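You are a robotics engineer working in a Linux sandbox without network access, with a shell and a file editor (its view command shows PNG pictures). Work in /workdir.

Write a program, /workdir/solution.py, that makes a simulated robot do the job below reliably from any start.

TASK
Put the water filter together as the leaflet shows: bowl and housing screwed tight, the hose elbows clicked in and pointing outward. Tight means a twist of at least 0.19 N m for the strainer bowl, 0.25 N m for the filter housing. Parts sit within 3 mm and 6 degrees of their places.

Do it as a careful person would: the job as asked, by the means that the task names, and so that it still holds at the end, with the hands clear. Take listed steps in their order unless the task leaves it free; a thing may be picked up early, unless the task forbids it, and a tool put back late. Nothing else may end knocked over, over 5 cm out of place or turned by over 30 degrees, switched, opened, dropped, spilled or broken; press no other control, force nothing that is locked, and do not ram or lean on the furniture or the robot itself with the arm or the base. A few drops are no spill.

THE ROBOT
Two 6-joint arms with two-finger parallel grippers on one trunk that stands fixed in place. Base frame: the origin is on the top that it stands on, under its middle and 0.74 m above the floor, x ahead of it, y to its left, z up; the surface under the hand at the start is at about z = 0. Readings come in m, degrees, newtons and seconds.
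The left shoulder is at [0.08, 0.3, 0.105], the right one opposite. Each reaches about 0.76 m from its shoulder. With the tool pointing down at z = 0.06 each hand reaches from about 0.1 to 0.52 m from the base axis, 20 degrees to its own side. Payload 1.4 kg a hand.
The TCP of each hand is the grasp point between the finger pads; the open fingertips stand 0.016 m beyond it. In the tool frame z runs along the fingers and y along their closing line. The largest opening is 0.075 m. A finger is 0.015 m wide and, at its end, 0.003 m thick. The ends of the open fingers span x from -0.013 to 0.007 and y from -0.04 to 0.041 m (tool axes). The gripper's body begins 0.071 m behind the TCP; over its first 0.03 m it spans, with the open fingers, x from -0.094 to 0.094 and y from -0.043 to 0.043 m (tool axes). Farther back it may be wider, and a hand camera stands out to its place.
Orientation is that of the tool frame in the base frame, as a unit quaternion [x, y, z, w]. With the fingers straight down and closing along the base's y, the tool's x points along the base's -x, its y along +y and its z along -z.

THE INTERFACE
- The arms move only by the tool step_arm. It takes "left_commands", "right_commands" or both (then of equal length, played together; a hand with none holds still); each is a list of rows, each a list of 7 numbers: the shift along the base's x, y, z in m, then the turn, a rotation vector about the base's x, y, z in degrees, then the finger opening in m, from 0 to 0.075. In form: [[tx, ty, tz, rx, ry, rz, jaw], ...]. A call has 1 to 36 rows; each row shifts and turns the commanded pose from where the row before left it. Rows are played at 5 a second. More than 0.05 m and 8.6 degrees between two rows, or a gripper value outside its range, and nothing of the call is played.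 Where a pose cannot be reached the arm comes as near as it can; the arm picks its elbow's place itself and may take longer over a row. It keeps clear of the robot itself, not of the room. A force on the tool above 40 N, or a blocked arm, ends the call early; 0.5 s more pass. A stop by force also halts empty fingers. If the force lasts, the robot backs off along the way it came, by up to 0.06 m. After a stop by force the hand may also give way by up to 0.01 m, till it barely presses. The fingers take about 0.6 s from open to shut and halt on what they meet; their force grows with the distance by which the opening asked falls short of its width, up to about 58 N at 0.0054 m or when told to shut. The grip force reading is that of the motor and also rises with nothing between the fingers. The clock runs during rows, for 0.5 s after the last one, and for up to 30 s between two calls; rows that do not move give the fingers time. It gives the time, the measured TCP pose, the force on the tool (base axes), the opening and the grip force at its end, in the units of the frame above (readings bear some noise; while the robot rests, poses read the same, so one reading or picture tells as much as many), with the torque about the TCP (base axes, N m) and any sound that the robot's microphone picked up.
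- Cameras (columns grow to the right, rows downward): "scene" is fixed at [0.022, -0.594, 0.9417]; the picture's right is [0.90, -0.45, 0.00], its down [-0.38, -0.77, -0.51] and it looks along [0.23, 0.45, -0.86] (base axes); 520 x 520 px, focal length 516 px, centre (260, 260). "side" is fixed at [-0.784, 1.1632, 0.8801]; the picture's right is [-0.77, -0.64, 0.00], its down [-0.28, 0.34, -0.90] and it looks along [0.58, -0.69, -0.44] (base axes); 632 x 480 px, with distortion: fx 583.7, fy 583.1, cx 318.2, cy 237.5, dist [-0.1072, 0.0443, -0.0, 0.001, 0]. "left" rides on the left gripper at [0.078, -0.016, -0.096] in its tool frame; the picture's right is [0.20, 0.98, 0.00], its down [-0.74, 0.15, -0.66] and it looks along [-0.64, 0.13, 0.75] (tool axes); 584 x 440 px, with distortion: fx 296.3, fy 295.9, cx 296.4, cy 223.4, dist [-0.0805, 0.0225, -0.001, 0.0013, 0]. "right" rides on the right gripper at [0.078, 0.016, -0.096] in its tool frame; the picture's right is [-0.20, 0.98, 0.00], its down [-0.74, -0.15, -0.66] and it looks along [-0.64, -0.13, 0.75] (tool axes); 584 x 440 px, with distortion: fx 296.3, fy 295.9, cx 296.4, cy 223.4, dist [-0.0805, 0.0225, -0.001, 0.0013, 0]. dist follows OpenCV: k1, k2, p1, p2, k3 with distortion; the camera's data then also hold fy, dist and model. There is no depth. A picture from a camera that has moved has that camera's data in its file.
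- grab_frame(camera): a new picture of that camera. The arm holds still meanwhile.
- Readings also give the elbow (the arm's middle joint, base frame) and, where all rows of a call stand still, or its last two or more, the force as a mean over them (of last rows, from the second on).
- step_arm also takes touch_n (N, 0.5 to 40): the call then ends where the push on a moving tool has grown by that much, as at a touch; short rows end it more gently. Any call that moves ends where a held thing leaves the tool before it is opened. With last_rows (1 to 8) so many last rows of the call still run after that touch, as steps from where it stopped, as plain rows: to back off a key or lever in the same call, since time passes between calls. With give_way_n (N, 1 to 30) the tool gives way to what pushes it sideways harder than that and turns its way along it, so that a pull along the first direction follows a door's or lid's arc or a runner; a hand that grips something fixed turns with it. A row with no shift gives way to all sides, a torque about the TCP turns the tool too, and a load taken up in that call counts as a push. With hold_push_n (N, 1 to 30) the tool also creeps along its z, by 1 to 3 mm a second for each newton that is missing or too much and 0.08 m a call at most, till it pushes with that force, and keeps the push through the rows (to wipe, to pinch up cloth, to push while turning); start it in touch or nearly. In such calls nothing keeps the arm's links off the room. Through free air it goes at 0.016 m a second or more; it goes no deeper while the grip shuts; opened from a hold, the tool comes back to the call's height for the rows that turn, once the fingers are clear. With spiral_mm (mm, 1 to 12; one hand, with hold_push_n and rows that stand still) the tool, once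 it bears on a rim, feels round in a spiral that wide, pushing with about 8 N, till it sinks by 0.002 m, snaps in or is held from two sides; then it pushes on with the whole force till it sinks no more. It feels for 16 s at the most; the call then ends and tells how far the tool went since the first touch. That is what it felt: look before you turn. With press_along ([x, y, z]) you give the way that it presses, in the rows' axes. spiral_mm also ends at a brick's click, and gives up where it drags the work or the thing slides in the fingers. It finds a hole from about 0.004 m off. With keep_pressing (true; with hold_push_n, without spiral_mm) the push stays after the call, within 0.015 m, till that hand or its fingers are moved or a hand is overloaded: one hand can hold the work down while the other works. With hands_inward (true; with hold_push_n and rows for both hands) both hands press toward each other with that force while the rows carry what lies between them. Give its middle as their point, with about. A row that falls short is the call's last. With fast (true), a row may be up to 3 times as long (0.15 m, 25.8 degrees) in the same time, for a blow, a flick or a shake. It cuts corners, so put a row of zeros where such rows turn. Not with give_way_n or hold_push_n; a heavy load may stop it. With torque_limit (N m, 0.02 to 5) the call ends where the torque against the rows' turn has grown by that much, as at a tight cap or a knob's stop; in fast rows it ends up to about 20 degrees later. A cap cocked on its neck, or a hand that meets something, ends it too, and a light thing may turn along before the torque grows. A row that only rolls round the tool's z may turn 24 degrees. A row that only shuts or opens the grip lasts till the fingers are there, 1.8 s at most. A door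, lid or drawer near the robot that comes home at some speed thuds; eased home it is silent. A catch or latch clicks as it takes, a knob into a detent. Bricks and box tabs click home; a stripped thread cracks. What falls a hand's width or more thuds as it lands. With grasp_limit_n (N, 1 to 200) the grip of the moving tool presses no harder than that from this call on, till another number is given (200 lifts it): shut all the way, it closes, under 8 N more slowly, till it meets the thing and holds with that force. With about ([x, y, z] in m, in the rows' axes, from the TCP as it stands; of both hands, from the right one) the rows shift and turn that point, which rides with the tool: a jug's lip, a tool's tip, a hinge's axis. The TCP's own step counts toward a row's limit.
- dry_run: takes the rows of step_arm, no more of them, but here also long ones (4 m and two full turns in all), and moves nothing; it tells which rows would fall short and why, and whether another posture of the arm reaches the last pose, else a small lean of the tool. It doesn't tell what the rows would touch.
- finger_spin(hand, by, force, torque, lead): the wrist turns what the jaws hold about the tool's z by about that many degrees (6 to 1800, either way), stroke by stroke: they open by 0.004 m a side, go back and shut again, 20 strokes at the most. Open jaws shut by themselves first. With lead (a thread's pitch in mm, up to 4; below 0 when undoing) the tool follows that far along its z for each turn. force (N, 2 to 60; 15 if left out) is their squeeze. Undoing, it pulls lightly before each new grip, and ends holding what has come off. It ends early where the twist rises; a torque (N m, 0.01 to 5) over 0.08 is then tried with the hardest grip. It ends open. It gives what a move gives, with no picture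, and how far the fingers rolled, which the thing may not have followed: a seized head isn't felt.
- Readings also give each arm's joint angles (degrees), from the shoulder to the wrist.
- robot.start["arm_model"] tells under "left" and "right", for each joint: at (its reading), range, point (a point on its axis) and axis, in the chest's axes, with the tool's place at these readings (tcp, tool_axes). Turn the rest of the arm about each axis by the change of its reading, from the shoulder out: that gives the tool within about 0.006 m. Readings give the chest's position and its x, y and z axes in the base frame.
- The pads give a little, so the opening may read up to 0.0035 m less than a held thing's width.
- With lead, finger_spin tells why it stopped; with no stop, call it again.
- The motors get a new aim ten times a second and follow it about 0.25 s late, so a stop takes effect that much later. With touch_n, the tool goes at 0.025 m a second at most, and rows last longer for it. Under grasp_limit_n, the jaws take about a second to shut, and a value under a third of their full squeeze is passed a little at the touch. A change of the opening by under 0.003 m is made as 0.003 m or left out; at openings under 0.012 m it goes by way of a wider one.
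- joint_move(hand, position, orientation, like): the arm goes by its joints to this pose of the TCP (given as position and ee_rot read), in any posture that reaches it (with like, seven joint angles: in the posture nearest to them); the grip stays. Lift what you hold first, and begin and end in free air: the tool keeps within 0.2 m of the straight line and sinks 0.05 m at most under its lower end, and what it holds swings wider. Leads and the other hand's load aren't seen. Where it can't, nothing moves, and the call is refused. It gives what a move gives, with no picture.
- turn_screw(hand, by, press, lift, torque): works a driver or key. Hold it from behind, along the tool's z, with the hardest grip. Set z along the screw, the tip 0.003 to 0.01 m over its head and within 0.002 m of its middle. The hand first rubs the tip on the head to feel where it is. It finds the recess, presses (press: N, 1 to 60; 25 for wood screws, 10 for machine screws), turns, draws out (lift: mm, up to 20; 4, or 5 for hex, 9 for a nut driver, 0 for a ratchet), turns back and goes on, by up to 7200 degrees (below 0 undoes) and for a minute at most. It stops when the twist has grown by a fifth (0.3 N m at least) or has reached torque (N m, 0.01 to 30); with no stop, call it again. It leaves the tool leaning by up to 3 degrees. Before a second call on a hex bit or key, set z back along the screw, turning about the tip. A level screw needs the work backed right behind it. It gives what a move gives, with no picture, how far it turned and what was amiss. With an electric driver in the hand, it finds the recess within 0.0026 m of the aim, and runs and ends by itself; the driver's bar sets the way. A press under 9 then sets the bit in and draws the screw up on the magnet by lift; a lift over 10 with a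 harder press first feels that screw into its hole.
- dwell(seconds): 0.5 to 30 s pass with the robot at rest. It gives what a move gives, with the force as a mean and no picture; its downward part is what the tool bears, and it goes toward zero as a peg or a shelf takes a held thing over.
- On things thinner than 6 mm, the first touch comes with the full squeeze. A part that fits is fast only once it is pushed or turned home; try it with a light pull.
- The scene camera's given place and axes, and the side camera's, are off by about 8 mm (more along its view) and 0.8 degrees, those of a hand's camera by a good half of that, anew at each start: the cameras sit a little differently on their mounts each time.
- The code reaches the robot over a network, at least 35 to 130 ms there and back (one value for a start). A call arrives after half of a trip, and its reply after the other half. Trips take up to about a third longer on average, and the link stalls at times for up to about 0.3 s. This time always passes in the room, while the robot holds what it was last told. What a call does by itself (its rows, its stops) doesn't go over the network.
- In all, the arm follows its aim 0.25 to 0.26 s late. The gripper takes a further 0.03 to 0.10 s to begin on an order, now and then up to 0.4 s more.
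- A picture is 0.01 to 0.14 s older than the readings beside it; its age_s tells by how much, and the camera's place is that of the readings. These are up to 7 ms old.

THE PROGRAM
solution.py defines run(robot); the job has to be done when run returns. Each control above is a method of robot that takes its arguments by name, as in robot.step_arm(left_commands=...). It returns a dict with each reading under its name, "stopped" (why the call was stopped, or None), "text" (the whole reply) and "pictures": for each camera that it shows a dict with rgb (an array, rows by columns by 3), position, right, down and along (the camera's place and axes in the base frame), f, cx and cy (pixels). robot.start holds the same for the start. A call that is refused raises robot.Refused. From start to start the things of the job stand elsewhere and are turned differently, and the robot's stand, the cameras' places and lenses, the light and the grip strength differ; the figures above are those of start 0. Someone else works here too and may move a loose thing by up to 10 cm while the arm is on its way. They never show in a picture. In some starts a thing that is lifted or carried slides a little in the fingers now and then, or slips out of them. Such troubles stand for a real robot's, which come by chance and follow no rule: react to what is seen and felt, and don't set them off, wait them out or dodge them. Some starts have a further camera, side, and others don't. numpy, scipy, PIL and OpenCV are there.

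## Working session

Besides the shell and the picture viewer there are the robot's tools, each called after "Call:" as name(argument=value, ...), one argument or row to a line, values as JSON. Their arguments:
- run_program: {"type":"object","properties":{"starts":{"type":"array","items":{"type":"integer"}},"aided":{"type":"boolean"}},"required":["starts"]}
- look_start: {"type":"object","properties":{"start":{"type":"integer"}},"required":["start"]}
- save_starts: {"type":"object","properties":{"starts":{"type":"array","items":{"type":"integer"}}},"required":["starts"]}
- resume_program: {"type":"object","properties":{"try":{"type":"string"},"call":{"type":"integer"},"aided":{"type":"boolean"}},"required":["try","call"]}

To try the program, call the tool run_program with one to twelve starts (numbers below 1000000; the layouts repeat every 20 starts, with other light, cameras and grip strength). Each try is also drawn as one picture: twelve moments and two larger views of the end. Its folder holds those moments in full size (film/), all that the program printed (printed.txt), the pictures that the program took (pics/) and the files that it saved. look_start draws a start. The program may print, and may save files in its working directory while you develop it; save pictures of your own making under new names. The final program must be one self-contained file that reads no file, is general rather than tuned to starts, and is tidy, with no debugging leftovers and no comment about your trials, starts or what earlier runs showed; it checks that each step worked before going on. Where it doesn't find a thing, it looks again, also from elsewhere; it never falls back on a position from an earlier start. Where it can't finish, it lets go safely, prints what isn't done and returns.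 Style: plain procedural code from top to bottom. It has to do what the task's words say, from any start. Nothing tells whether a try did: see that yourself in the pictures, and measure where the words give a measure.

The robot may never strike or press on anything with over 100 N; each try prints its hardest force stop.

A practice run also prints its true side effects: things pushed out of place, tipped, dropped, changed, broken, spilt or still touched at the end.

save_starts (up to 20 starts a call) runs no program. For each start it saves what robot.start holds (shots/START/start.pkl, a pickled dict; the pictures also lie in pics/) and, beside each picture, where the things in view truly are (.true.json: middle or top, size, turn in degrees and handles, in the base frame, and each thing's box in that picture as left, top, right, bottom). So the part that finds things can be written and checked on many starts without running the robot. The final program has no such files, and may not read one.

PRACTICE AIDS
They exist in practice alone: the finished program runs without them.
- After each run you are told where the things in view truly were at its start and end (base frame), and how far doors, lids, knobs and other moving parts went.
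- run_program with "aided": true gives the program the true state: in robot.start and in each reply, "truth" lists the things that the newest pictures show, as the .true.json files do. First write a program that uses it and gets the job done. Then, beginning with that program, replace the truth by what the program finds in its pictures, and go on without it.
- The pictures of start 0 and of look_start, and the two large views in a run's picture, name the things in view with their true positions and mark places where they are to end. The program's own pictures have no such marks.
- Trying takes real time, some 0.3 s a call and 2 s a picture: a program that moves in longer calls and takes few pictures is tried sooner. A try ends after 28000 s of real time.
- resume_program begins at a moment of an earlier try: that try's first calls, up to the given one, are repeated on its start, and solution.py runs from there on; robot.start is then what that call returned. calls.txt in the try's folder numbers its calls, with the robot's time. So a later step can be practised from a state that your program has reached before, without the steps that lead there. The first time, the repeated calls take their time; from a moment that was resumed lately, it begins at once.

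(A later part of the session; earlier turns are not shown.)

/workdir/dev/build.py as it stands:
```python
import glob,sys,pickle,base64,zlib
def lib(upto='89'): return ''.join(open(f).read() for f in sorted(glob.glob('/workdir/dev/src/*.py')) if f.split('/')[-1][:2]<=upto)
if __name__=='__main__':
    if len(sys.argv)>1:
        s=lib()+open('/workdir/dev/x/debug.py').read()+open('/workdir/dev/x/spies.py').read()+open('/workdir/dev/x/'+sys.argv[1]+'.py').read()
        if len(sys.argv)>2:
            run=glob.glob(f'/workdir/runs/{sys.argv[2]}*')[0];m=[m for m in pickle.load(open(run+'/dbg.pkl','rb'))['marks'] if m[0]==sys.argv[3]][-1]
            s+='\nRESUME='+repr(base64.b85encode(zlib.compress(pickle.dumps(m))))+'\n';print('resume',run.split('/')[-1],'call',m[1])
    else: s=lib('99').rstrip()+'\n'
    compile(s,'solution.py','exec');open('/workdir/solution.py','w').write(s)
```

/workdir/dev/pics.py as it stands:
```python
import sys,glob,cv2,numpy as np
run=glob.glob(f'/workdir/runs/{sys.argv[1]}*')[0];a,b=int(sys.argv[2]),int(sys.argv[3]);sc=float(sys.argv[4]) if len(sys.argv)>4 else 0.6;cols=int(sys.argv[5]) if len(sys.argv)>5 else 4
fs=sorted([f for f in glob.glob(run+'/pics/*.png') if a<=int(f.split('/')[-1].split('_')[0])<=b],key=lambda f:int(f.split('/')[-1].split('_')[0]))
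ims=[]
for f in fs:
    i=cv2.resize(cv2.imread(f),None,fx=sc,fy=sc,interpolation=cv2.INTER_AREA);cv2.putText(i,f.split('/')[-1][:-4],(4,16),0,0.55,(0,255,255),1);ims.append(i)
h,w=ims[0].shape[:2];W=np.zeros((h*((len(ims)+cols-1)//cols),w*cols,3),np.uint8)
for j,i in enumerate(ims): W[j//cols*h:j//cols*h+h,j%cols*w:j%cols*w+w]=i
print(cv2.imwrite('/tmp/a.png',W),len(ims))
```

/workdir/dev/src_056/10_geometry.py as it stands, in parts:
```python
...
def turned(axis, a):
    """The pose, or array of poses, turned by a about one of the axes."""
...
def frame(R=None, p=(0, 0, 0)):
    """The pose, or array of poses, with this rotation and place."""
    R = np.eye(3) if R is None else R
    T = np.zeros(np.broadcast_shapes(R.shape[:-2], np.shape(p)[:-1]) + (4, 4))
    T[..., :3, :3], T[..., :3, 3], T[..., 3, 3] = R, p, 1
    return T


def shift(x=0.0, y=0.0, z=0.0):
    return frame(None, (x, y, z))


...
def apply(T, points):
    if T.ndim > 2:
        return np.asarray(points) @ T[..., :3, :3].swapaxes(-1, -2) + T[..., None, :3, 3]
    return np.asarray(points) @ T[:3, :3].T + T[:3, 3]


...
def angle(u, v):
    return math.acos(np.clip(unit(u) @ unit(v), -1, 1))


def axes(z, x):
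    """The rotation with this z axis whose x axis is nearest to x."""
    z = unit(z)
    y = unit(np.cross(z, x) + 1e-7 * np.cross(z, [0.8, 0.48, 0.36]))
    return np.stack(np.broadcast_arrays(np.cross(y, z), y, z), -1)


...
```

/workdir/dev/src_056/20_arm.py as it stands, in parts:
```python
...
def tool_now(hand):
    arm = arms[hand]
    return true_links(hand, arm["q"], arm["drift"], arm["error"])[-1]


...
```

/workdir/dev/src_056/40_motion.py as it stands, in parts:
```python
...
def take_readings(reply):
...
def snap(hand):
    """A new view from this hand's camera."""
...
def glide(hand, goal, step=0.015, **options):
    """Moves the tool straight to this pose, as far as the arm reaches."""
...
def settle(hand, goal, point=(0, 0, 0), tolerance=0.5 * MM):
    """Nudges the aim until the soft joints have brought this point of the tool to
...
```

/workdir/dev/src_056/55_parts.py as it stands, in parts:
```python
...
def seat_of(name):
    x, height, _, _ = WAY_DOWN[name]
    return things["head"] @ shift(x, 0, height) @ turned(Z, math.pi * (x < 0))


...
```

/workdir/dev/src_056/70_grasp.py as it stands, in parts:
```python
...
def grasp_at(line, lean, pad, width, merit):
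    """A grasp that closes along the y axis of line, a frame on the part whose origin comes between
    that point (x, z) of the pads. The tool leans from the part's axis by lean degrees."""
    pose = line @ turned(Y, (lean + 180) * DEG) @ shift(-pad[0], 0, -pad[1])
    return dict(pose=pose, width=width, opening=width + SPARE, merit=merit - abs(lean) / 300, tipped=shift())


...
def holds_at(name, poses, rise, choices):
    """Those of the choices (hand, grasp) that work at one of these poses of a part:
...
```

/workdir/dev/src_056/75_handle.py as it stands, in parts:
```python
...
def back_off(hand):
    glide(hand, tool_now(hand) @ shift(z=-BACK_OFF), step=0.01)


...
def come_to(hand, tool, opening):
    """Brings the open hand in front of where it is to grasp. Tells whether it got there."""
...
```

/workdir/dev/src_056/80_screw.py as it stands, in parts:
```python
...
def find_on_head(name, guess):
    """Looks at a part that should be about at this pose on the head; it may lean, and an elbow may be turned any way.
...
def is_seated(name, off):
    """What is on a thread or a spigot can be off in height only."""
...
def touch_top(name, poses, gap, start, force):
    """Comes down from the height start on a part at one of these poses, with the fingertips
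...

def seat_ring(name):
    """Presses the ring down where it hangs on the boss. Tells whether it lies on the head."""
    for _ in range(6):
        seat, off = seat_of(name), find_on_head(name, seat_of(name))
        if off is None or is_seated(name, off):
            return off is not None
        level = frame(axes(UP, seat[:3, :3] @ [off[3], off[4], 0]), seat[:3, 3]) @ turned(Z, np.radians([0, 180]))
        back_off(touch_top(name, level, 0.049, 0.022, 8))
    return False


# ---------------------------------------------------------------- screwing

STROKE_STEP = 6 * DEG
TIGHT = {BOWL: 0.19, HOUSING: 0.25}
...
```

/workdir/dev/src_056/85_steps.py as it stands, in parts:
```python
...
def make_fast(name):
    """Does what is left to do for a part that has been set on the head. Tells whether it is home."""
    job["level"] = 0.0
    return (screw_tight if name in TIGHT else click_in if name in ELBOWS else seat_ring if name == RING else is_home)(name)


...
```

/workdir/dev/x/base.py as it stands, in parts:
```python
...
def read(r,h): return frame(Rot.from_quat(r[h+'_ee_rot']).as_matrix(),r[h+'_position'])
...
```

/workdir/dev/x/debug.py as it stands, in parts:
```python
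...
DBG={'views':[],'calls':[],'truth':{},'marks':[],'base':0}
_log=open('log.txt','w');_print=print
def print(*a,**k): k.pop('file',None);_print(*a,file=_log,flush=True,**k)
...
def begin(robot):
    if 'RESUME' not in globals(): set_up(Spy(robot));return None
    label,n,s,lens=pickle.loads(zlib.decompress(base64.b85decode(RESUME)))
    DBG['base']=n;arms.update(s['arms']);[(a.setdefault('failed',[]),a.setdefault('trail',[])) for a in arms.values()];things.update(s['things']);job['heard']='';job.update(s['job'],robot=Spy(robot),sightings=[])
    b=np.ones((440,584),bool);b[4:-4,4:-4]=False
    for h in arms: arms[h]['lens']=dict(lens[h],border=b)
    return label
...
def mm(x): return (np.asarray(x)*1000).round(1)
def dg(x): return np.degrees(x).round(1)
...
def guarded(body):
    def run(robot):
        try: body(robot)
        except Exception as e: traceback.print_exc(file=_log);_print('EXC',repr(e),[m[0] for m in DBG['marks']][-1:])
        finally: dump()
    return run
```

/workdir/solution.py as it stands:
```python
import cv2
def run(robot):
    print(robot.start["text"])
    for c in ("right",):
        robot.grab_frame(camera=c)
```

```bash
cd /workdir/dev; cat > x/ringy.py <<'E'
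def ring_truth():
    return [t for t in DBG['truth'] if 'ring' in str(t.get('name',''))] if isinstance(DBG['truth'],list) else DBG['truth']
def show(hand,label,r=None):
    print(label,'tip',mm(apply(inv(seat_of(RING))@tool_now(hand),[0.001,0,0.016])),'F',arms[hand]['force'].round(1),str(ring_truth())[:160])
def body(robot):
    begin(robot);take_readings(robot.start)
    for a in arms.values(): a['aim']=a['q'];a['jaw']=a['gap'];a['trail']=[]
    name=RING;job['level']=0.0
    for k in range(3):
        seat, off = seat_of(name), find_on_head(name, seat_of(name))
        if is_seated(name,off): break
        poses = frame(axes(UP, seat[:3, :3] @ [off[3], off[4], 0]), seat[:3, 3]) @ turned(Z, np.radians([0, 180]))
        gap=0.049
        grasps = [dict(grasp_at(shift(z=0.004), lean, (0.001, 0.016), gap, 1), opening=gap) for lean in (0, -10, 10, 20)]
        holds=holds_at(name, poses, 0.022, product(arms, grasps));print([(h[1],round(float(h[0]),2),dg(angle(h[2]['pose'][:3,2],-UP))) for h in holds])
        _, hand, grasp, pose=holds[0];tool=pose@grasp['pose']
        come_to(hand,tool,gap);glide(hand, shift(z=0.022) @ tool, step=0.008);settle(hand, shift(z=0.022) @ tool)
        for z in (22,18,15,12,9,6,3,0):
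            glide(hand,shift(z=z*MM)@tool,step=0.002);snap(hand);show(hand,f'z {z}')
            if arms[hand]['force'][2]>10: break
        back_off(hand)
run=guarded(body)
E
python3 build.py ringy 057_start319 'seal ring on'
```

```text
resume 057_start319 call 388
```

Call:
resume_program(
  try="056_start319",
  call=387,
  aided=true,
)

```text
start 319: the program ran to its end; ended at 1089 s after 37 calls; force stops 0; side effects: none; picture: runs/059_start319/film.png
truly, at the start (base frame, m): gauze strainer middle [0.514, 0.246, 0.02], turned 43.0 degrees; seal ring middle [0.389, -0.386, 0.02], turned 92.0 degrees; filter cartridge middle [0.429, -0.045, 0.04], turned -87.0 degrees; strainer bowl middle [0.151, 0.206, 0.024], turned -38.0 degrees; filter housing middle [0.22, -0.431, 0.029], turned -80.0 degrees; hose elbow middle [0.26, 0.227, 0.008], turned -31.0 degrees; hose elbow middle [0.278, 0.033, 0.013], turned -101.0 degrees; elbow block middle [0.425, 0.19, 0.013], turned -90.0 degrees; seal rest middle [0.389, -0.386, 0.009], turned -88.0 degrees; filter leaflet middle [0.584, -0.23, 0.133], turned -93.0 degrees
truly, at the end (base frame, m): gauze strainer middle [0.351, -0.052, 0.074], turned 10.0 degrees; seal ring middle [0.35, -0.145, 0.044], turned 117.0 degrees; filter cartridge middle [0.429, -0.045, 0.04], turned -87.0 degrees; strainer bowl middle [0.35, -0.052, 0.071], turned 131.0 degrees; filter housing middle [0.22, -0.431, 0.029], turned -80.0 degrees; hose elbow middle [0.26, 0.227, 0.008], turned -31.0 degrees; hose elbow middle [0.278, 0.033, 0.013], turned -101.0 degrees; filter leaflet middle [0.584, -0.23, 0.133], turned -93.0 degrees; seal rest middle [0.389, -0.386, 0.009], turned -88.0 degrees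; elbow block middle [0.425, 0.19, 0.013], turned -90.0 degrees
```

```bash
cd /workdir/dev; cut -c1-230 ../runs/059_start319/log.txt; python3 pics.py 059_start319 1 9999 0.8 4
```

```text
  find_on_head seal ring [0.1 0.1 8.1] [-13.   11.4   0. ]
[('right', 0.63, np.float64(10.0))]
z 22 tip [-0.5 -0.2 25.9] F [0.2 0.2 0.1] [{'name': 'seal ring', 'centre': [0.351, -0.145, 0.053], 'size': [0.057, 0.057, 0.004], 'yaw': 119.0, 'tilt': 16, 'foot_top_z': [0.04, 0.065]}]
z 18 tip [ 0.1 -0.2 23.7] F [0.1 0.2 0.6] [{'name': 'seal ring', 'centre': [0.351, -0.145, 0.053], 'size': [0.057, 0.057, 0.004], 'yaw': 119.0, 'tilt': 16, 'foot_top_z': [0.04, 0.065]}]
z 15 tip [-0.3  0.8 19.7] F [0.2 0.4 0.4] [{'name': 'seal ring', 'centre': [0.35, -0.145, 0.053], 'size': [0.057, 0.057, 0.004], 'yaw': 119.0, 'tilt': 16, 'foot_top_z': [0.041, 0.065]}]
z 12 tip [-0.4  0.7 18.9] F [-0.3  0.1  1.8] [{'name': 'seal ring', 'centre': [0.35, -0.145, 0.053], 'size': [0.057, 0.057, 0.004], 'yaw': 119.0, 'tilt': 15, 'foot_top_z': [0.041, 0.064]}]
z 9 tip [-0.7 -0.4 15.7] F [0.6 0.4 3.4] [{'name': 'seal ring', 'centre': [0.35, -0.146, 0.052], 'size': [0.057, 0.057, 0.004], 'yaw': 119.0, 'tilt': 16, 'foot_top_z': [0.04, 0.065]}]
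z 6 tip [-0.4 -0.3 14.9] F [0.4 0.2 8. ] [{'name': 'seal ring', 'centre': [0.35, -0.146, 0.052], 'size': [0.057, 0.057, 0.004], 'yaw': 119.0, 'tilt': 16, 'foot_top_z': [0.04, 0.065]}]
z 3 tip [ 0.1 -1.6  2.9] F [-0.7  0.4  3.8] [{'name': 'seal ring', 'centre': [0.35, -0.145, 0.044], 'size': [0.057, 0.057, 0.004], 'yaw': 117.0, 'tilt': 0, 'foot_top_z': [0.042, 0.046]}]
z 0 tip [ 0.6 -1.3  2.6] F [-2.2 -0.4  3.2] [{'name': 'seal ring', 'centre': [0.35, -0.145, 0.044], 'size': [0.057, 0.057, 0.004], 'yaw': 117.0, 'tilt': 0, 'foot_top_z': [0.042, 0.046]}]
  find_on_head seal ring [-0.5  0.2 -0.8] [ 0.4 -0.5 -0. ]
True 12
```

View /tmp/a.png

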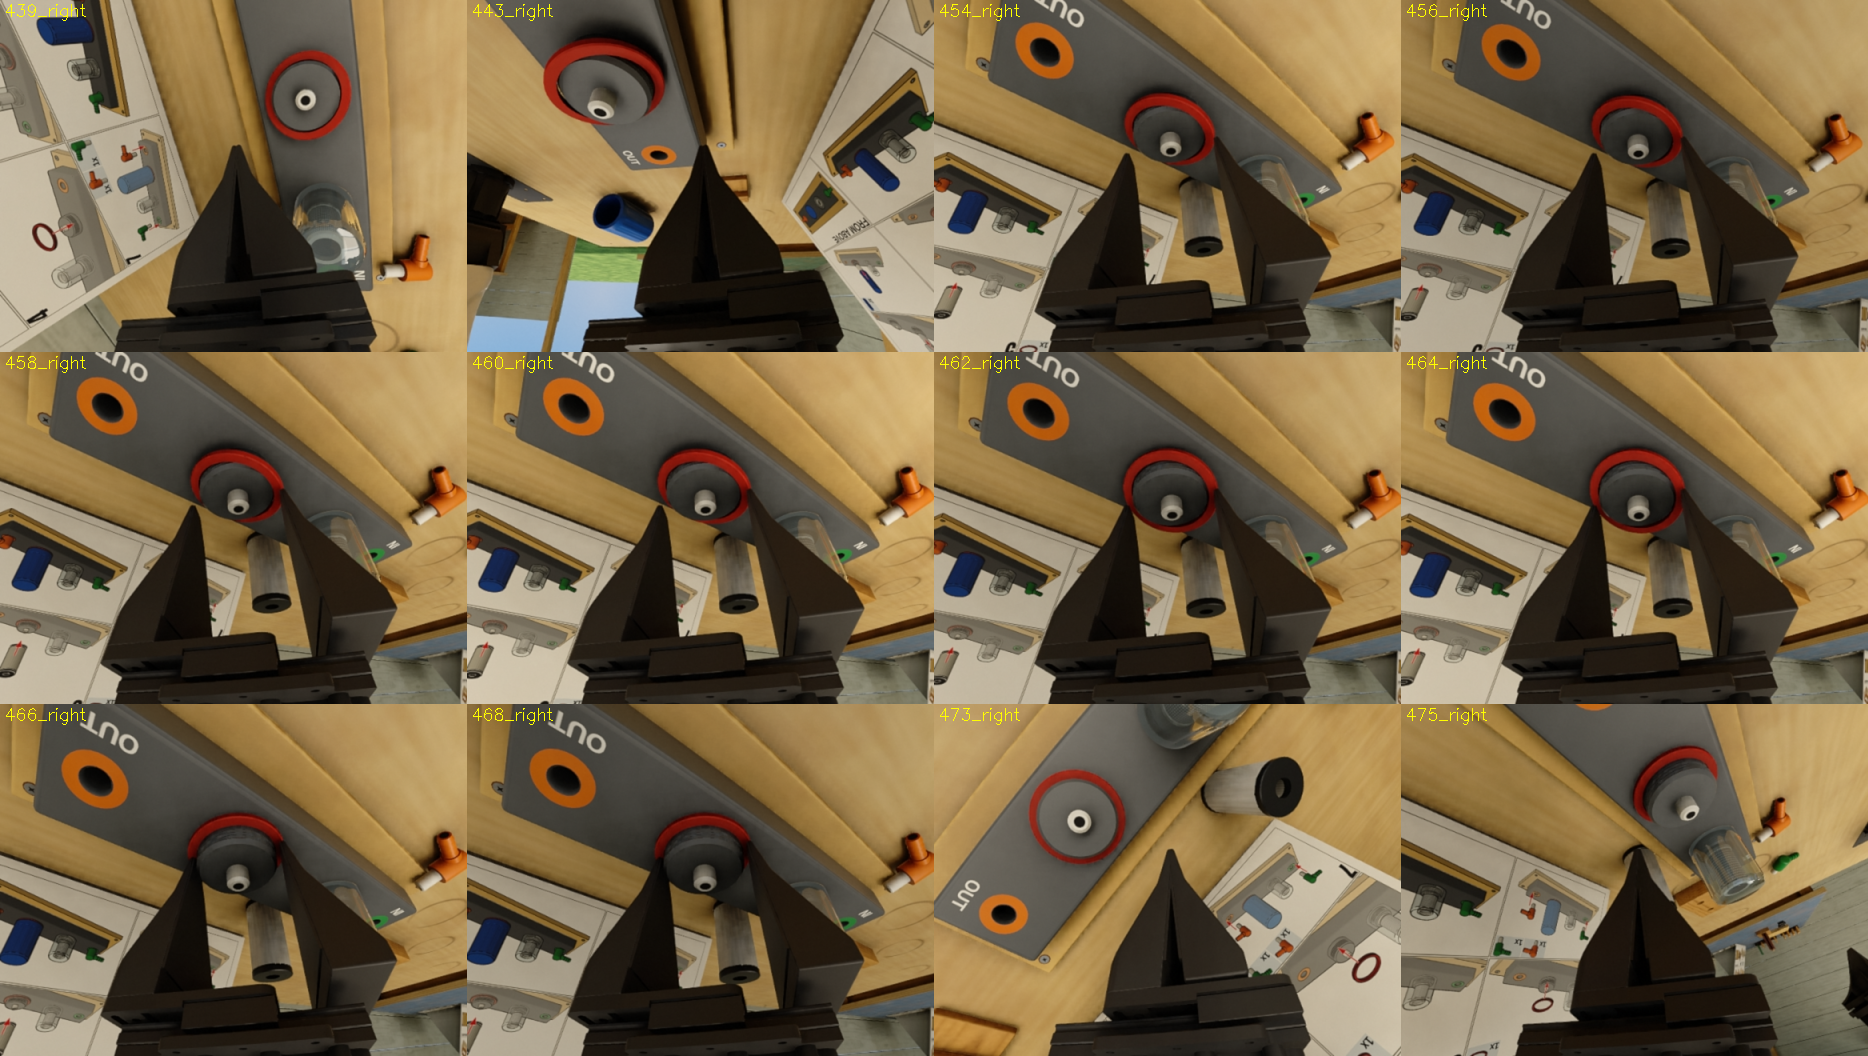

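```bash
cd /workdir/dev; python3 - <<'E'
p='src/80_screw.py';s=open(p).read()
a=s.index('def seat_ring');b=s.index('# ---------------------------------------------------------------- screwing')
s=s[:a]+'''def seat_ring(name):
    """Presses the ring down where it hangs on the boss, more firmly if it stays. Tells whether it lies on the head."""
    seat = seat_of(name)
    off = find_on_head(name, seat)
    for force, gap in product((14, 18, 22), (0.05, 0.0515, 0.0485)):
        if off is None or is_seated(name, off):
            break
        level = frame(axes(UP, seat[:3, :3] @ [off[3], off[4], 0]), seat[:3, 3]) @ turned(Z, np.radians([0, 180]))
        back_off(touch_top(name, level, gap, 0.022, force))
        off = find_on_head(name, seat)
    return is_seated(name, off)


'''+s[b:]
open(p,'w').write(s)
E
cat > x/ringz.py <<'E'
def body(robot):
    begin(robot);take_readings(robot.start)
    for a in arms.values(): a['aim']=a['q'];a['jaw']=a['gap'];a['trail']=[]
    r=make_fast(RING);_log.flush();_print(r,open('log.txt').read())
run=guarded(body)
E
python3 build.py ringz 057_start319 'seal ring on'
```

```text
resume 057_start319 call 388
```

Call:
resume_program(
  try="056_start319",
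  call=387,
  aided=true,
)

```text
start 319: the program ran to its end; ended at 1078 s after 22 calls; force stops 0; side effects: none; picture: runs/060_start319/film.png
truly, at the start (base frame, m): gauze strainer middle [0.514, 0.246, 0.02], turned 43.0 degrees; seal ring middle [0.389, -0.386, 0.02], turned 92.0 degrees; filter cartridge middle [0.429, -0.045, 0.04], turned -87.0 degrees; strainer bowl middle [0.151, 0.206, 0.024], turned -38.0 degrees; filter housing middle [0.22, -0.431, 0.029], turned -80.0 degrees; hose elbow middle [0.26, 0.227, 0.008], turned -31.0 degrees; hose elbow middle [0.278, 0.033, 0.013], turned -101.0 degrees; elbow block middle [0.425, 0.19, 0.013], turned -90.0 degrees; seal rest middle [0.389, -0.386, 0.009], turned -88.0 degrees; filter leaflet middle [0.584, -0.23, 0.133], turned -93.0 degrees
truly, at the end (base frame, m): gauze strainer middle [0.351, -0.052, 0.074], turned 10.0 degrees; seal ring middle [0.35, -0.145, 0.044], turned 117.0 degrees; filter cartridge middle [0.429, -0.045, 0.04], turned -87.0 degrees; strainer bowl middle [0.35, -0.052, 0.071], turned 131.0 degrees; filter housing middle [0.22, -0.431, 0.029], turned -80.0 degrees; hose elbow middle [0.26, 0.227, 0.008], turned -31.0 degrees; hose elbow middle [0.278, 0.033, 0.013], turned -101.0 degrees; filter leaflet middle [0.584, -0.23, 0.133], turned -93.0 degrees; seal rest middle [0.389, -0.386, 0.009], turned -88.0 degrees; elbow block middle [0.425, 0.19, 0.013], turned -90.0 degrees
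True   find_on_head seal ring [0.1 0.1 8.2] [-13.6  10.9  -0. ]
  touch_top right at [-0.6  1.2  4.5]
  find_on_head seal ring [-0.5  0.2 -0.7] [ 0.   0.5 -0. ]
```

Call:
resume_program(
  try="056_start319",
  call=400,
  aided=true,
)

```text
start 319: the program ran to its end; ended at 1145 s after 43 calls; force stops 0; side effects: none; picture: runs/061_start319/film.png
truly, at the start (base frame, m): gauze strainer middle [0.514, 0.246, 0.02], turned 43.0 degrees; seal ring middle [0.389, -0.386, 0.02], turned 92.0 degrees; filter cartridge middle [0.429, -0.045, 0.04], turned -87.0 degrees; strainer bowl middle [0.151, 0.206, 0.024], turned -38.0 degrees; filter housing middle [0.22, -0.431, 0.029], turned -80.0 degrees; hose elbow middle [0.26, 0.227, 0.008], turned -31.0 degrees; hose elbow middle [0.278, 0.033, 0.013], turned -101.0 degrees; elbow block middle [0.425, 0.19, 0.013], turned -90.0 degrees; seal rest middle [0.389, -0.386, 0.009], turned -88.0 degrees; filter leaflet middle [0.584, -0.23, 0.133], turned -93.0 degrees
truly, at the end (base frame, m): gauze strainer middle [0.351, -0.052, 0.074], turned 10.0 degrees; seal ring middle [0.349, -0.145, 0.044], turned 120.0 degrees; filter cartridge middle [0.429, -0.045, 0.04], turned -87.0 degrees; strainer bowl middle [0.35, -0.052, 0.071], turned 131.0 degrees; filter housing middle [0.22, -0.431, 0.029], turned -80.0 degrees; hose elbow middle [0.26, 0.227, 0.008], turned -31.0 degrees; hose elbow middle [0.278, 0.033, 0.013], turned -101.0 degrees; filter leaflet middle [0.584, -0.23, 0.133], turned -93.0 degrees; seal rest middle [0.389, -0.386, 0.009], turned -88.0 degrees; elbow block middle [0.425, 0.19, 0.013], turned -90.0 degrees
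True   find_on_head seal ring [0.1 0.1 8.2] [ 0.7 17.5 -0. ]
  touch_top right at [-2.5  1.7 10.9]
  find_on_head seal ring [-0.  -0.1  7.4] [-12.8   0.4  -0. ]
  touch_top right at [-1.9  1.4  2.8]
  find_on_head seal ring [-0.  -0.6 -0.7] [-0.3  0.6  0. ]
```

Call:
resume_program(
  try="056_start319",
  call=417,
  aided=true,
)

```text
start 319: the program ran to its end; ended at 1127 s after 17 calls; force stops 0; side effects: none; picture: runs/062_start319/film.png
truly, at the start (base frame, m): gauze strainer middle [0.514, 0.246, 0.02], turned 43.0 degrees; seal ring middle [0.389, -0.386, 0.02], turned 92.0 degrees; filter cartridge middle [0.429, -0.045, 0.04], turned -87.0 degrees; strainer bowl middle [0.151, 0.206, 0.024], turned -38.0 degrees; filter housing middle [0.22, -0.431, 0.029], turned -80.0 degrees; hose elbow middle [0.26, 0.227, 0.008], turned -31.0 degrees; hose elbow middle [0.278, 0.033, 0.013], turned -101.0 degrees; elbow block middle [0.425, 0.19, 0.013], turned -90.0 degrees; seal rest middle [0.389, -0.386, 0.009], turned -88.0 degrees; filter leaflet middle [0.584, -0.23, 0.133], turned -93.0 degrees
truly, at the end (base frame, m): gauze strainer middle [0.351, -0.052, 0.074], turned 10.0 degrees; seal ring middle [0.349, -0.145, 0.044], turned 120.0 degrees; filter cartridge middle [0.429, -0.045, 0.04], turned -87.0 degrees; strainer bowl middle [0.35, -0.052, 0.071], turned 131.0 degrees; filter housing middle [0.22, -0.431, 0.029], turned -80.0 degrees; hose elbow middle [0.26, 0.227, 0.008], turned -31.0 degrees; hose elbow middle [0.278, 0.033, 0.013], turned -101.0 degrees; filter leaflet middle [0.584, -0.23, 0.133], turned -93.0 degrees; seal rest middle [0.389, -0.386, 0.009], turned -88.0 degrees; elbow block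 middle [0.425, 0.19, 0.013], turned -90.0 degrees
True   find_on_head seal ring [0.1 0.1 7.7] [-0.2 16.4 -0. ]
  touch_top right at [0.  0.4 4.1]
  find_on_head seal ring [-0.5 -0.7 -0.8] [ 0.2 -0.1 -0. ]
```

Call:
resume_program(
  try="056_start319",
  call=434,
  aided=true,
)

```text
start 319: the program ran to its end; ended at 1166 s after 20 calls; force stops 0; side effects: none; picture: runs/063_start319/film.png
truly, at the start (base frame, m): gauze strainer middle [0.514, 0.246, 0.02], turned 43.0 degrees; seal ring middle [0.389, -0.386, 0.02], turned 92.0 degrees; filter cartridge middle [0.429, -0.045, 0.04], turned -87.0 degrees; strainer bowl middle [0.151, 0.206, 0.024], turned -38.0 degrees; filter housing middle [0.22, -0.431, 0.029], turned -80.0 degrees; hose elbow middle [0.26, 0.227, 0.008], turned -31.0 degrees; hose elbow middle [0.278, 0.033, 0.013], turned -101.0 degrees; elbow block middle [0.425, 0.19, 0.013], turned -90.0 degrees; seal rest middle [0.389, -0.386, 0.009], turned -88.0 degrees; filter leaflet middle [0.584, -0.23, 0.133], turned -93.0 degrees
truly, at the end (base frame, m): gauze strainer middle [0.351, -0.052, 0.074], turned 10.0 degrees; seal ring middle [0.35, -0.144, 0.044], turned 119.0 degrees; filter cartridge middle [0.429, -0.045, 0.04], turned -87.0 degrees; strainer bowl middle [0.35, -0.052, 0.071], turned 131.0 degrees; filter housing middle [0.22, -0.431, 0.029], turned -80.0 degrees; hose elbow middle [0.26, 0.227, 0.008], turned -31.0 degrees; hose elbow middle [0.278, 0.033, 0.013], turned -101.0 degrees; filter leaflet middle [0.584, -0.23, 0.133], turned -93.0 degrees; seal rest middle [0.389, -0.386, 0.009], turned -88.0 degrees; elbow block middle [0.425, 0.19, 0.013], turned -90.0 degrees
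True   find_on_head seal ring [0.  0.  8.1] [-2.3 15.3  0. ]
  touch_top right at [-0.7 -0.4  4.6]
  find_on_head seal ring [-0.6 -0.4 -0.8] [ 0.1 -0.1  0. ]
```

Call:
resume_program(
  try="056_start319",
  call=446,
  aided=true,
)

```text
start 319: the program ran to its end; ended at 1189 s after 16 calls; force stops 0; side effects: none; picture: runs/064_start319/film.png
truly, at the start (base frame, m): gauze strainer middle [0.514, 0.246, 0.02], turned 43.0 degrees; seal ring middle [0.389, -0.386, 0.02], turned 92.0 degrees; filter cartridge middle [0.429, -0.045, 0.04], turned -87.0 degrees; strainer bowl middle [0.151, 0.206, 0.024], turned -38.0 degrees; filter housing middle [0.22, -0.431, 0.029], turned -80.0 degrees; hose elbow middle [0.26, 0.227, 0.008], turned -31.0 degrees; hose elbow middle [0.278, 0.033, 0.013], turned -101.0 degrees; elbow block middle [0.425, 0.19, 0.013], turned -90.0 degrees; seal rest middle [0.389, -0.386, 0.009], turned -88.0 degrees; filter leaflet middle [0.584, -0.23, 0.133], turned -93.0 degrees
truly, at the end (base frame, m): gauze strainer middle [0.351, -0.052, 0.074], turned 10.0 degrees; seal ring middle [0.35, -0.144, 0.044], turned 118.0 degrees; filter cartridge middle [0.429, -0.045, 0.04], turned -87.0 degrees; strainer bowl middle [0.35, -0.052, 0.071], turned 131.0 degrees; filter housing middle [0.22, -0.431, 0.029], turned -80.0 degrees; hose elbow middle [0.26, 0.227, 0.008], turned -31.0 degrees; hose elbow middle [0.278, 0.033, 0.013], turned -101.0 degrees; filter leaflet middle [0.584, -0.23, 0.133], turned -93.0 degrees; seal rest middle [0.389, -0.386, 0.009], turned -88.0 degrees; elbow block middle [0.425, 0.19, 0.013], turned -90.0 degrees
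True   find_on_head seal ring [-0.   0.   8.3] [-3.4 14.5  0. ]
  touch_top right at [ 0.3 -2.6  2.7]
  find_on_head seal ring [-0.6 -0.2 -0.8] [-0.   0.2 -0. ]
```

```bash
cd /workdir/dev; python3 build.py; diff ../solution.py final_056.py; cp ../solution.py final_065.py
```

```text
2150,2153c2150,2152
<     """Presses the ring down where it hangs on the boss, more firmly if it stays. Tells whether it lies on the head."""
<     seat = seat_of(name)
<     off = find_on_head(name, seat)
<     for force, gap in product((14, 18, 22), (0.05, 0.0515, 0.0485)):
---
>     """Presses the ring down where it hangs on the boss. Tells whether it lies on the head."""
>     for _ in range(6):
>         seat, off = seat_of(name), find_on_head(name, seat_of(name))
2155c2154
<             break
---
>             return off is not None
2157,2159c2156,2157
<         back_off(touch_top(name, level, gap, 0.022, force))
<         off = find_on_head(name, seat)
<     return is_seated(name, off)
---
>         back_off(touch_top(name, level, 0.049, 0.022, 8))
>     return False
```

Call:
run_program(
  starts=[424,425,426,427,428,429,430,431,432,433,434,439],
)

```text
start 424: the program ran to its end; ended at 2256 s after 900 calls; force stops 0; side effects: none; picture: runs/065_start424/film.png
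truly, at the start (base frame, m): gauze strainer middle [0.509, 0.27, 0.02], turned 45.0 degrees; seal ring middle [0.167, -0.253, 0.02], turned 75.0 degrees; filter cartridge middle [0.169, -0.136, 0.04], turned -54.0 degrees; strainer bowl middle [0.198, 0.335, 0.024], turned -7.0 degrees; filter housing middle [0.442, -0.176, 0.029], turned -16.0 degrees; hose elbow middle [0.427, -0.036, 0.008], turned 111.0 degrees; hose elbow middle [0.155, 0.181, 0.008], turned 152.0 degrees; elbow block middle [0.375, 0.24, 0.013], turned -90.0 degrees; filter leaflet middle [0.619, -0.156, 0.133], turned -88.0 degrees; seal rest middle [0.167, -0.253, 0.009], turned -105.0 degrees
truly, at the end (base frame, m): gauze strainer middle [0.3, -0.002, 0.074], turned 2.0 degrees; seal ring middle [0.3, -0.094, 0.044], turned -139.0 degrees; filter cartridge middle [0.301, -0.095, 0.098], turned -72.0 degrees; strainer bowl middle [0.3, -0.002, 0.071], turned 137.0 degrees; filter housing middle [0.3, -0.095, 0.095], turned -132.0 degrees; hose elbow middle [0.3, 0.088, 0.047], turned -91.0 degrees; hose elbow middle [0.3, -0.188, 0.047], turned -90.0 degrees; seal rest middle [0.167, -0.253, 0.009], turned -105.0 degrees; elbow block middle [0.375, 0.24, 0.013], turned -90.0 degrees
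The filter is put together.

start 425: the program ran to its end; ended at 2000 s after 803 calls; force stops 0; side effects: none; picture: runs/065_start425/film.png
truly, at the start (base frame, m): gauze strainer middle [0.229, 0.186, 0.02], turned -102.0 degrees; seal ring middle [0.304, -0.326, 0.02], turned 114.0 degrees; filter cartridge middle [0.471, -0.364, 0.04], turned -89.0 degrees; strainer bowl middle [0.294, 0.171, 0.024], turned -90.0 degrees; filter housing middle [0.191, -0.456, 0.029], turned 116.0 degrees; hose elbow middle [0.154, 0.265, 0.008], turned -85.0 degrees; hose elbow middle [0.283, 0.354, 0.008], turned -101.0 degrees; elbow block middle [0.375, 0.24, 0.013], turned -90.0 degrees; seal rest middle [0.304, -0.326, 0.009], turned -66.0 degrees; filter leaflet middle [0.535, -0.066, 0.133], turned -95.0 degrees
truly, at the end (base frame, m): gauze strainer middle [0.301, -0.002, 0.074], turned -120.0 degrees; seal ring middle [0.3, -0.096, 0.044], turned -153.0 degrees; filter cartridge middle [0.299, -0.095, 0.098], turned -34.0 degrees; strainer bowl middle [0.3, -0.002, 0.071], turned 147.0 degrees; filter housing middle [0.3, -0.095, 0.095], turned 137.0 degrees; hose elbow middle [0.3, 0.088, 0.047], turned -90.0 degrees; hose elbow middle [0.3, -0.188, 0.047], turned -90.0 degrees; seal rest middle [0.304, -0.326, 0.009], turned -66.0 degrees; elbow block middle [0.375, 0.24, 0.013], turned -90.0 degrees
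The filter is put together.

start 426: the program ran to its end; ended at 2293 s after 927 calls; force stops 0; side effects: none; picture: runs/065_start426/film.png
truly, at the start (base frame, m): gauze strainer middle [0.364, 0.333, 0.02], turned -1.0 degrees; seal ring middle [0.261, -0.311, 0.02], turned 127.0 degrees; filter cartridge middle [0.145, -0.226, 0.04], turned -65.0 degrees; strainer bowl middle [0.171, 0.324, 0.024], turned 1.0 degrees; filter housing middle [0.49, -0.316, 0.029], turned -69.0 degrees; hose elbow middle [0.475, 0.136, 0.008], turned -16.0 degrees; hose elbow middle [0.323, 0.209, 0.008], turned 38.0 degrees; elbow block middle [0.425, 0.29, 0.013], turned -90.0 degrees; seal rest middle [0.261, -0.311, 0.009], turned -53.0 degrees; filter leaflet middle [0.651, 0.055, 0.133], turned -88.0 degrees
truly, at the end (base frame, m): gauze strainer middle [0.349, 0.048, 0.074], turned -43.0 degrees; seal ring middle [0.35, -0.045, 0.044], turned 131.0 degrees; filter cartridge middle [0.35, -0.045, 0.098], turned 26.0 degrees; filter housing middle [0.35, -0.045, 0.095], turned -152.0 degrees; hose elbow middle [0.35, 0.138, 0.047], turned -90.0 degrees; hose elbow middle [0.35, -0.138, 0.047], turned -90.0 degrees; seal rest middle [0.261, -0.311, 0.009], turned -53.0 degrees; elbow block middle [0.425, 0.29, 0.013], turned -90.0 degrees
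The filter is put together.

start 427: the program ran to its end; ended at 2160 s after 855 calls; force stops 0; side effects: none; picture: runs/065_start427/film.png
truly, at the start (base frame, m): gauze strainer middle [0.439, -0.096, 0.02], turned 34.0 degrees; seal ring middle [0.164, -0.298, 0.02], turned 77.0 degrees; filter cartridge middle [0.131, -0.165, 0.04], turned -65.0 degrees; strainer bowl middle [0.156, -0.087, 0.024], turned 106.0 degrees; filter housing middle [0.424, -0.25, 0.029], turned 127.0 degrees; hose elbow middle [0.448, 0.104, 0.008], turned 86.0 degrees; hose elbow middle [0.286, 0.262, 0.008], turned -88.0 degrees; elbow block middle [0.375, 0.24, 0.013], turned -90.0 degrees; seal rest middle [0.164, -0.298, 0.009], turned -103.0 degrees; filter leaflet middle [0.615, -0.043, 0.133], turned -88.0 degrees
truly, at the end (base frame, m): gauze strainer middle [0.3, -0.002, 0.074], turned 69.0 degrees; seal ring middle [0.301, -0.095, 0.044], turned 143.0 degrees; filter cartridge middle [0.301, -0.095, 0.098], turned -46.0 degrees; strainer bowl middle [0.3, -0.002, 0.071], turned 48.0 degrees; filter housing middle [0.3, -0.095, 0.095], turned -163.0 degrees; hose elbow middle [0.3, 0.088, 0.047], turned -89.0 degrees; hose elbow middle [0.3, -0.188, 0.047], turned -90.0 degrees; seal rest middle [0.164, -0.298, 0.009], turned -103.0 degrees; elbow block middle [0.375, 0.24, 0.013], turned -90.0 degrees
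The filter is put together.

start 428: the program ran to its end; ended at 2192 s after 869 calls; force stops 0; side effects: none; picture: runs/065_start428/film.png
truly, at the start (base frame, m): gauze strainer middle [0.46, -0.017, 0.02], turned -41.0 degrees; seal ring middle [0.247, -0.222, 0.02], turned 104.0 degrees; filter cartridge middle [0.482, -0.091, 0.04], turned 165.0 degrees; strainer bowl middle [0.379, 0.461, 0.024], turned 56.0 degrees; filter housing middle [0.451, -0.28, 0.029], turned 105.0 degrees; hose elbow middle [0.266, 0.175, 0.013], turned 131.0 degrees; hose elbow middle [0.26, 0.373, 0.031], turned 24.0 degrees; elbow block middle [0.297, 0.325, 0.013], turned -76.0 degrees; seal rest middle [0.247, -0.222, 0.009], turned -76.0 degrees; filter leaflet middle [0.639, -0.009, 0.133], turned -91.0 degrees
truly, at the end (base frame, m): gauze strainer middle [0.35, 0.098, 0.074], turned -11.0 degrees; seal ring middle [0.35, 0.005, 0.044], turned 121.0 degrees; filter cartridge middle [0.35, 0.004, 0.098], turned -176.0 degrees; strainer bowl middle [0.35, 0.098, 0.071], turned 37.0 degrees; filter housing middle [0.35, 0.005, 0.095], turned -139.0 degrees; hose elbow middle [0.35, 0.188, 0.047], turned -89.0 degrees; hose elbow middle [0.35, -0.088, 0.047], turned -90.0 degrees; elbow block middle [0.297, 0.325, 0.013], turned -76.0 degrees; seal rest middle [0.247, -0.222, 0.009], turned -76.0 degrees
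The filter is put together.

start 429: the program ran to its end; ended at 2000 s after 788 calls; force stops 0; side effects: none; picture: runs/065_start429/film.png
truly, at the start (base frame, m): gauze strainer middle [0.414, 0.059, 0.02], turned -94.0 degrees; seal ring middle [0.153, -0.196, 0.02], turned 79.0 degrees; filter cartridge middle [0.383, -0.095, 0.04], turned 33.0 degrees; strainer bowl middle [0.433, 0.183, 0.024], turned 41.0 degrees; filter housing middle [0.378, -0.229, 0.029], turned 121.0 degrees; hose elbow middle [0.151, 0.139, 0.008], turned 86.0 degrees; hose elbow middle [0.429, 0.285, 0.008], turned 118.0 degrees; elbow block middle [0.375, 0.34, 0.013], turned -90.0 degrees; filter leaflet middle [0.613, 0.104, 0.133], turned -86.0 degrees; seal rest middle [0.153, -0.196, 0.009], turned -101.0 degrees
truly, at the end (base frame, m): gauze strainer middle [0.3, 0.098, 0.074], turned -100.0 degrees; seal ring middle [0.3, 0.005, 0.044], turned 143.0 degrees; filter cartridge middle [0.299, 0.005, 0.098], turned 50.0 degrees; strainer bowl middle [0.3, 0.098, 0.071], turned -166.0 degrees; filter housing middle [0.3, 0.005, 0.095], turned -127.0 degrees; hose elbow middle [0.3, 0.188, 0.047], turned -89.0 degrees; hose elbow middle [0.3, -0.088, 0.047], turned -89.0 degrees; elbow block middle [0.375, 0.34, 0.013], turned -90.0 degrees; seal rest middle [0.153, -0.196, 0.009], turned -101.0 degrees
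The filter is put together.

start 430: the program ran to its end; ended at 2071 s after 859 calls; force stops 0; side effects: none; picture: runs/065_start430/film.png
truly, at the start (base frame, m): gauze strainer middle [0.501, 0.365, 0.02], turned -176.0 degrees; seal ring middle [0.268, -0.236, 0.02], turned 95.0 degrees; filter cartridge middle [0.21, -0.106, 0.04], turned -75.0 degrees; strainer bowl middle [0.146, 0.146, 0.024], turned 158.0 degrees; filter housing middle [0.412, -0.172, 0.029], turned 135.0 degrees; hose elbow middle [0.303, 0.312, 0.008], turned -66.0 degrees; hose elbow middle [0.465, 0.136, 0.008], turned 105.0 degrees; elbow block middle [0.375, 0.29, 0.013], turned -90.0 degrees; seal rest middle [0.268, -0.236, 0.009], turned -85.0 degrees; filter leaflet middle [0.623, 0.012, 0.133], turned -91.0 degrees
truly, at the end (base frame, m): gauze strainer middle [0.3, 0.048, 0.074], turned 128.0 degrees; seal ring middle [0.3, -0.045, 0.044], turned 53.0 degrees; filter cartridge middle [0.3, -0.046, 0.098], turned -84.0 degrees; strainer bowl middle [0.3, 0.048, 0.071], turned -6.0 degrees; filter housing middle [0.3, -0.045, 0.095], turned -164.0 degrees; hose elbow middle [0.3, 0.138, 0.047], turned -90.0 degrees; hose elbow middle [0.3, -0.138, 0.047], turned -90.0 degrees; seal rest middle [0.268, -0.236, 0.009], turned -85.0 degrees; elbow block middle [0.375, 0.29, 0.013], turned -90.0 degrees
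The filter is put together.

start 431: the program ran to its end; ended at 2017 s after 788 calls; force stops 0; side effects: none; picture: runs/065_start431/film.png
truly, at the start (base frame, m): gauze strainer middle [0.443, -0.128, 0.02], turned -165.0 degrees; seal ring middle [0.318, -0.346, 0.02], turned 109.0 degrees; filter cartridge middle [0.453, -0.53, 0.04], turned 110.0 degrees; strainer bowl middle [0.143, -0.073, 0.024], turned 121.0 degrees; filter housing middle [0.427, -0.319, 0.029], turned -115.0 degrees; hose elbow middle [0.164, 0.122, 0.008], turned -97.0 degrees; hose elbow middle [0.449, 0.027, 0.008], turned -105.0 degrees; elbow block middle [0.375, 0.19, 0.013], turned -90.0 degrees; seal rest middle [0.318, -0.346, 0.009], turned -71.0 degrees; filter leaflet middle [0.618, -0.201, 0.133], turned -89.0 degrees
truly, at the end (base frame, m): gauze strainer middle [0.299, -0.052, 0.074], turned 152.0 degrees; seal ring middle [0.3, -0.144, 0.044], turned 138.0 degrees; filter cartridge middle [0.3, -0.145, 0.098], turned 175.0 degrees; strainer bowl middle [0.3, -0.052, 0.071], turned -175.0 degrees; filter housing middle [0.3, -0.145, 0.095], turned -143.0 degrees; hose elbow middle [0.3, 0.038, 0.047], turned -90.0 degrees; hose elbow middle [0.3, -0.238, 0.047], turned -90.0 degrees; seal rest middle [0.318, -0.347, 0.009], turned -70.0 degrees; elbow block middle [0.375, 0.19, 0.013], turned -90.0 degrees; filter leaflet middle [0.618, -0.201, 0.133], turned -89.0 degrees
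The filter is put together.

start 432: the program ran to its end; ended at 2011 s after 838 calls; force stops 0; side effects: none; picture: runs/065_start432/film.png
truly, at the start (base frame, m): gauze strainer middle [0.447, 0.013, 0.02], turned 1.0 degrees; seal ring middle [0.378, -0.269, 0.02], turned 108.0 degrees; filter cartridge middle [0.254, -0.158, 0.04], turned 178.0 degrees; strainer bowl middle [0.309, 0.415, 0.024], turned 168.0 degrees; filter housing middle [0.538, -0.359, 0.029], turned -60.0 degrees; hose elbow middle [0.185, 0.187, 0.008], turned 148.0 degrees; hose elbow middle [0.525, 0.391, 0.008], turned -107.0 degrees; seal rest middle [0.378, -0.269, 0.009], turned -72.0 degrees; elbow block middle [0.425, 0.29, 0.013], turned -90.0 degrees; filter leaflet middle [0.648, -0.035, 0.133], turned -84.0 degrees
truly, at the end (base frame, m): gauze strainer middle [0.35, 0.048, 0.074], turned -3.0 degrees; seal ring middle [0.349, -0.045, 0.044], turned 132.0 degrees; filter cartridge middle [0.35, -0.045, 0.098], turned -174.0 degrees; strainer bowl middle [0.35, 0.048, 0.071], turned 66.0 degrees; filter housing middle [0.35, -0.045, 0.095], turned 161.0 degrees; hose elbow middle [0.35, 0.138, 0.047], turned -90.0 degrees; hose elbow middle [0.35, -0.138, 0.047], turned -90.0 degrees; seal rest middle [0.378, -0.269, 0.009], turned -72.0 degrees; elbow block middle [0.425, 0.29, 0.013], turned -90.0 degrees
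The filter is put together.

start 433: the program ran to its end; ended at 2340 s after 939 calls; force stops 0; side effects: none; picture: runs/065_start433/film.png
truly, at the start (base frame, m): gauze strainer middle [0.519, 0.177, 0.02], turned -148.0 degrees; seal ring middle [0.322, -0.281, 0.02], turned 56.0 degrees; filter cartridge middle [0.207, -0.348, 0.04], turned -95.0 degrees; strainer bowl middle [0.216, 0.264, 0.024], turned 161.0 degrees; filter housing middle [0.533, -0.074, 0.029], turned -173.0 degrees; hose elbow middle [0.586, 0.229, 0.008], turned 38.0 degrees; hose elbow middle [0.391, 0.427, 0.008], turned -161.0 degrees; elbow block middle [0.425, 0.29, 0.013], turned -90.0 degrees; seal rest middle [0.322, -0.281, 0.009], turned -124.0 degrees; filter leaflet middle [0.661, -0.046, 0.133], turned -87.0 degrees
truly, at the end (base frame, m): gauze strainer middle [0.35, 0.049, 0.074], turned -177.0 degrees; seal ring middle [0.35, -0.044, 0.044], turned 132.0 degrees; filter cartridge middle [0.35, -0.044, 0.098], turned -3.0 degrees; strainer bowl middle [0.35, 0.048, 0.071], turned -123.0 degrees; filter housing middle [0.35, -0.045, 0.095], turned 31.0 degrees; hose elbow middle [0.35, 0.138, 0.047], turned -90.0 degrees; hose elbow middle [0.35, -0.138, 0.047], turned -89.0 degrees; seal rest middle [0.322, -0.281, 0.009], turned -124.0 degrees; elbow block middle [0.425, 0.29, 0.013], turned -90.0 degrees
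The filter is put together.

start 434: the program ran to its end; ended at 2044 s after 815 calls; force stops 0; side effects: none; picture: runs/065_start434/film.png
truly, at the start (base frame, m): gauze strainer middle [0.43, 0.101, 0.02], turned -92.0 degrees; seal ring middle [0.31, -0.186, 0.02], turned 83.0 degrees; filter cartridge middle [0.396, -0.368, 0.04], turned 84.0 degrees; strainer bowl middle [0.204, 0.102, 0.024], turned -64.0 degrees; filter housing middle [0.479, -0.071, 0.029], turned -110.0 degrees; hose elbow middle [0.511, 0.216, 0.008], turned -74.0 degrees; hose elbow middle [0.415, 0.271, 0.014], turned -131.0 degrees; elbow block middle [0.425, 0.39, 0.013], turned -90.0 degrees; seal rest middle [0.31, -0.186, 0.009], turned -97.0 degrees; filter leaflet middle [0.679, 0.12, 0.133], turned -91.0 degrees
truly, at the end (base frame, m): gauze strainer middle [0.35, 0.147, 0.074], turned -96.0 degrees; seal ring middle [0.35, 0.055, 0.044], turned 152.0 degrees; filter cartridge middle [0.35, 0.055, 0.098], turned 151.0 degrees; strainer bowl middle [0.35, 0.148, 0.071], turned 174.0 degrees; filter housing middle [0.35, 0.055, 0.095], turned -67.0 degrees; hose elbow middle [0.35, 0.238, 0.047], turned -91.0 degrees; hose elbow middle [0.35, -0.038, 0.047], turned -90.0 degrees; elbow block middle [0.425, 0.39, 0.013], turned -90.0 degrees; seal rest middle [0.31, -0.186, 0.009], turned -97.0 degrees
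The filter is put together.

start 439: the program ran to its end; ended at 661 s after 217 calls; force stops 0; side effects: none; picture: runs/065_start439/film.png
truly, at the start (base frame, m): gauze strainer middle [0.514, 0.246, 0.02], turned 43.0 degrees; seal ring middle [0.389, -0.386, 0.02], turned 92.0 degrees; filter cartridge middle [0.429, -0.045, 0.04], turned -87.0 degrees; strainer bowl middle [0.151, 0.206, 0.024], turned -38.0 degrees; filter housing middle [0.22, -0.431, 0.029], turned -80.0 degrees; hose elbow middle [0.26, 0.227, 0.008], turned -31.0 degrees; hose elbow middle [0.278, 0.033, 0.013], turned -101.0 degrees; elbow block middle [0.425, 0.19, 0.013], turned -90.0 degrees; seal rest middle [0.389, -0.386, 0.009], turned -88.0 degrees; filter leaflet middle [0.584, -0.23, 0.133], turned -93.0 degrees
truly, at the end (base frame, m): gauze strainer middle [0.35, -0.052, 0.074], turned 10.0 degrees; seal ring middle [0.389, -0.386, 0.02], turned 92.0 degrees; filter cartridge middle [0.429, -0.045, 0.04], turned -87.0 degrees; strainer bowl middle [0.151, 0.206, 0.024], turned -38.0 degrees; filter housing middle [0.22, -0.431, 0.029], turned -80.0 degrees; hose elbow middle [0.26, 0.227, 0.008], turned -31.0 degrees; hose elbow middle [0.278, 0.033, 0.013], turned -101.0 degrees; seal rest middle [0.389, -0.386, 0.009], turned -88.0 degrees; elbow block middle [0.425, 0.19, 0.013], turned -90.0 degrees; filter leaflet middle [0.584, -0.23, 0.133], turned -93.0 degrees
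Stopped: the strainer bowl was not found. Not fitted: strainer bowl, seal ring, filter cartridge, filter housing, green elbow, orange elbow.
```

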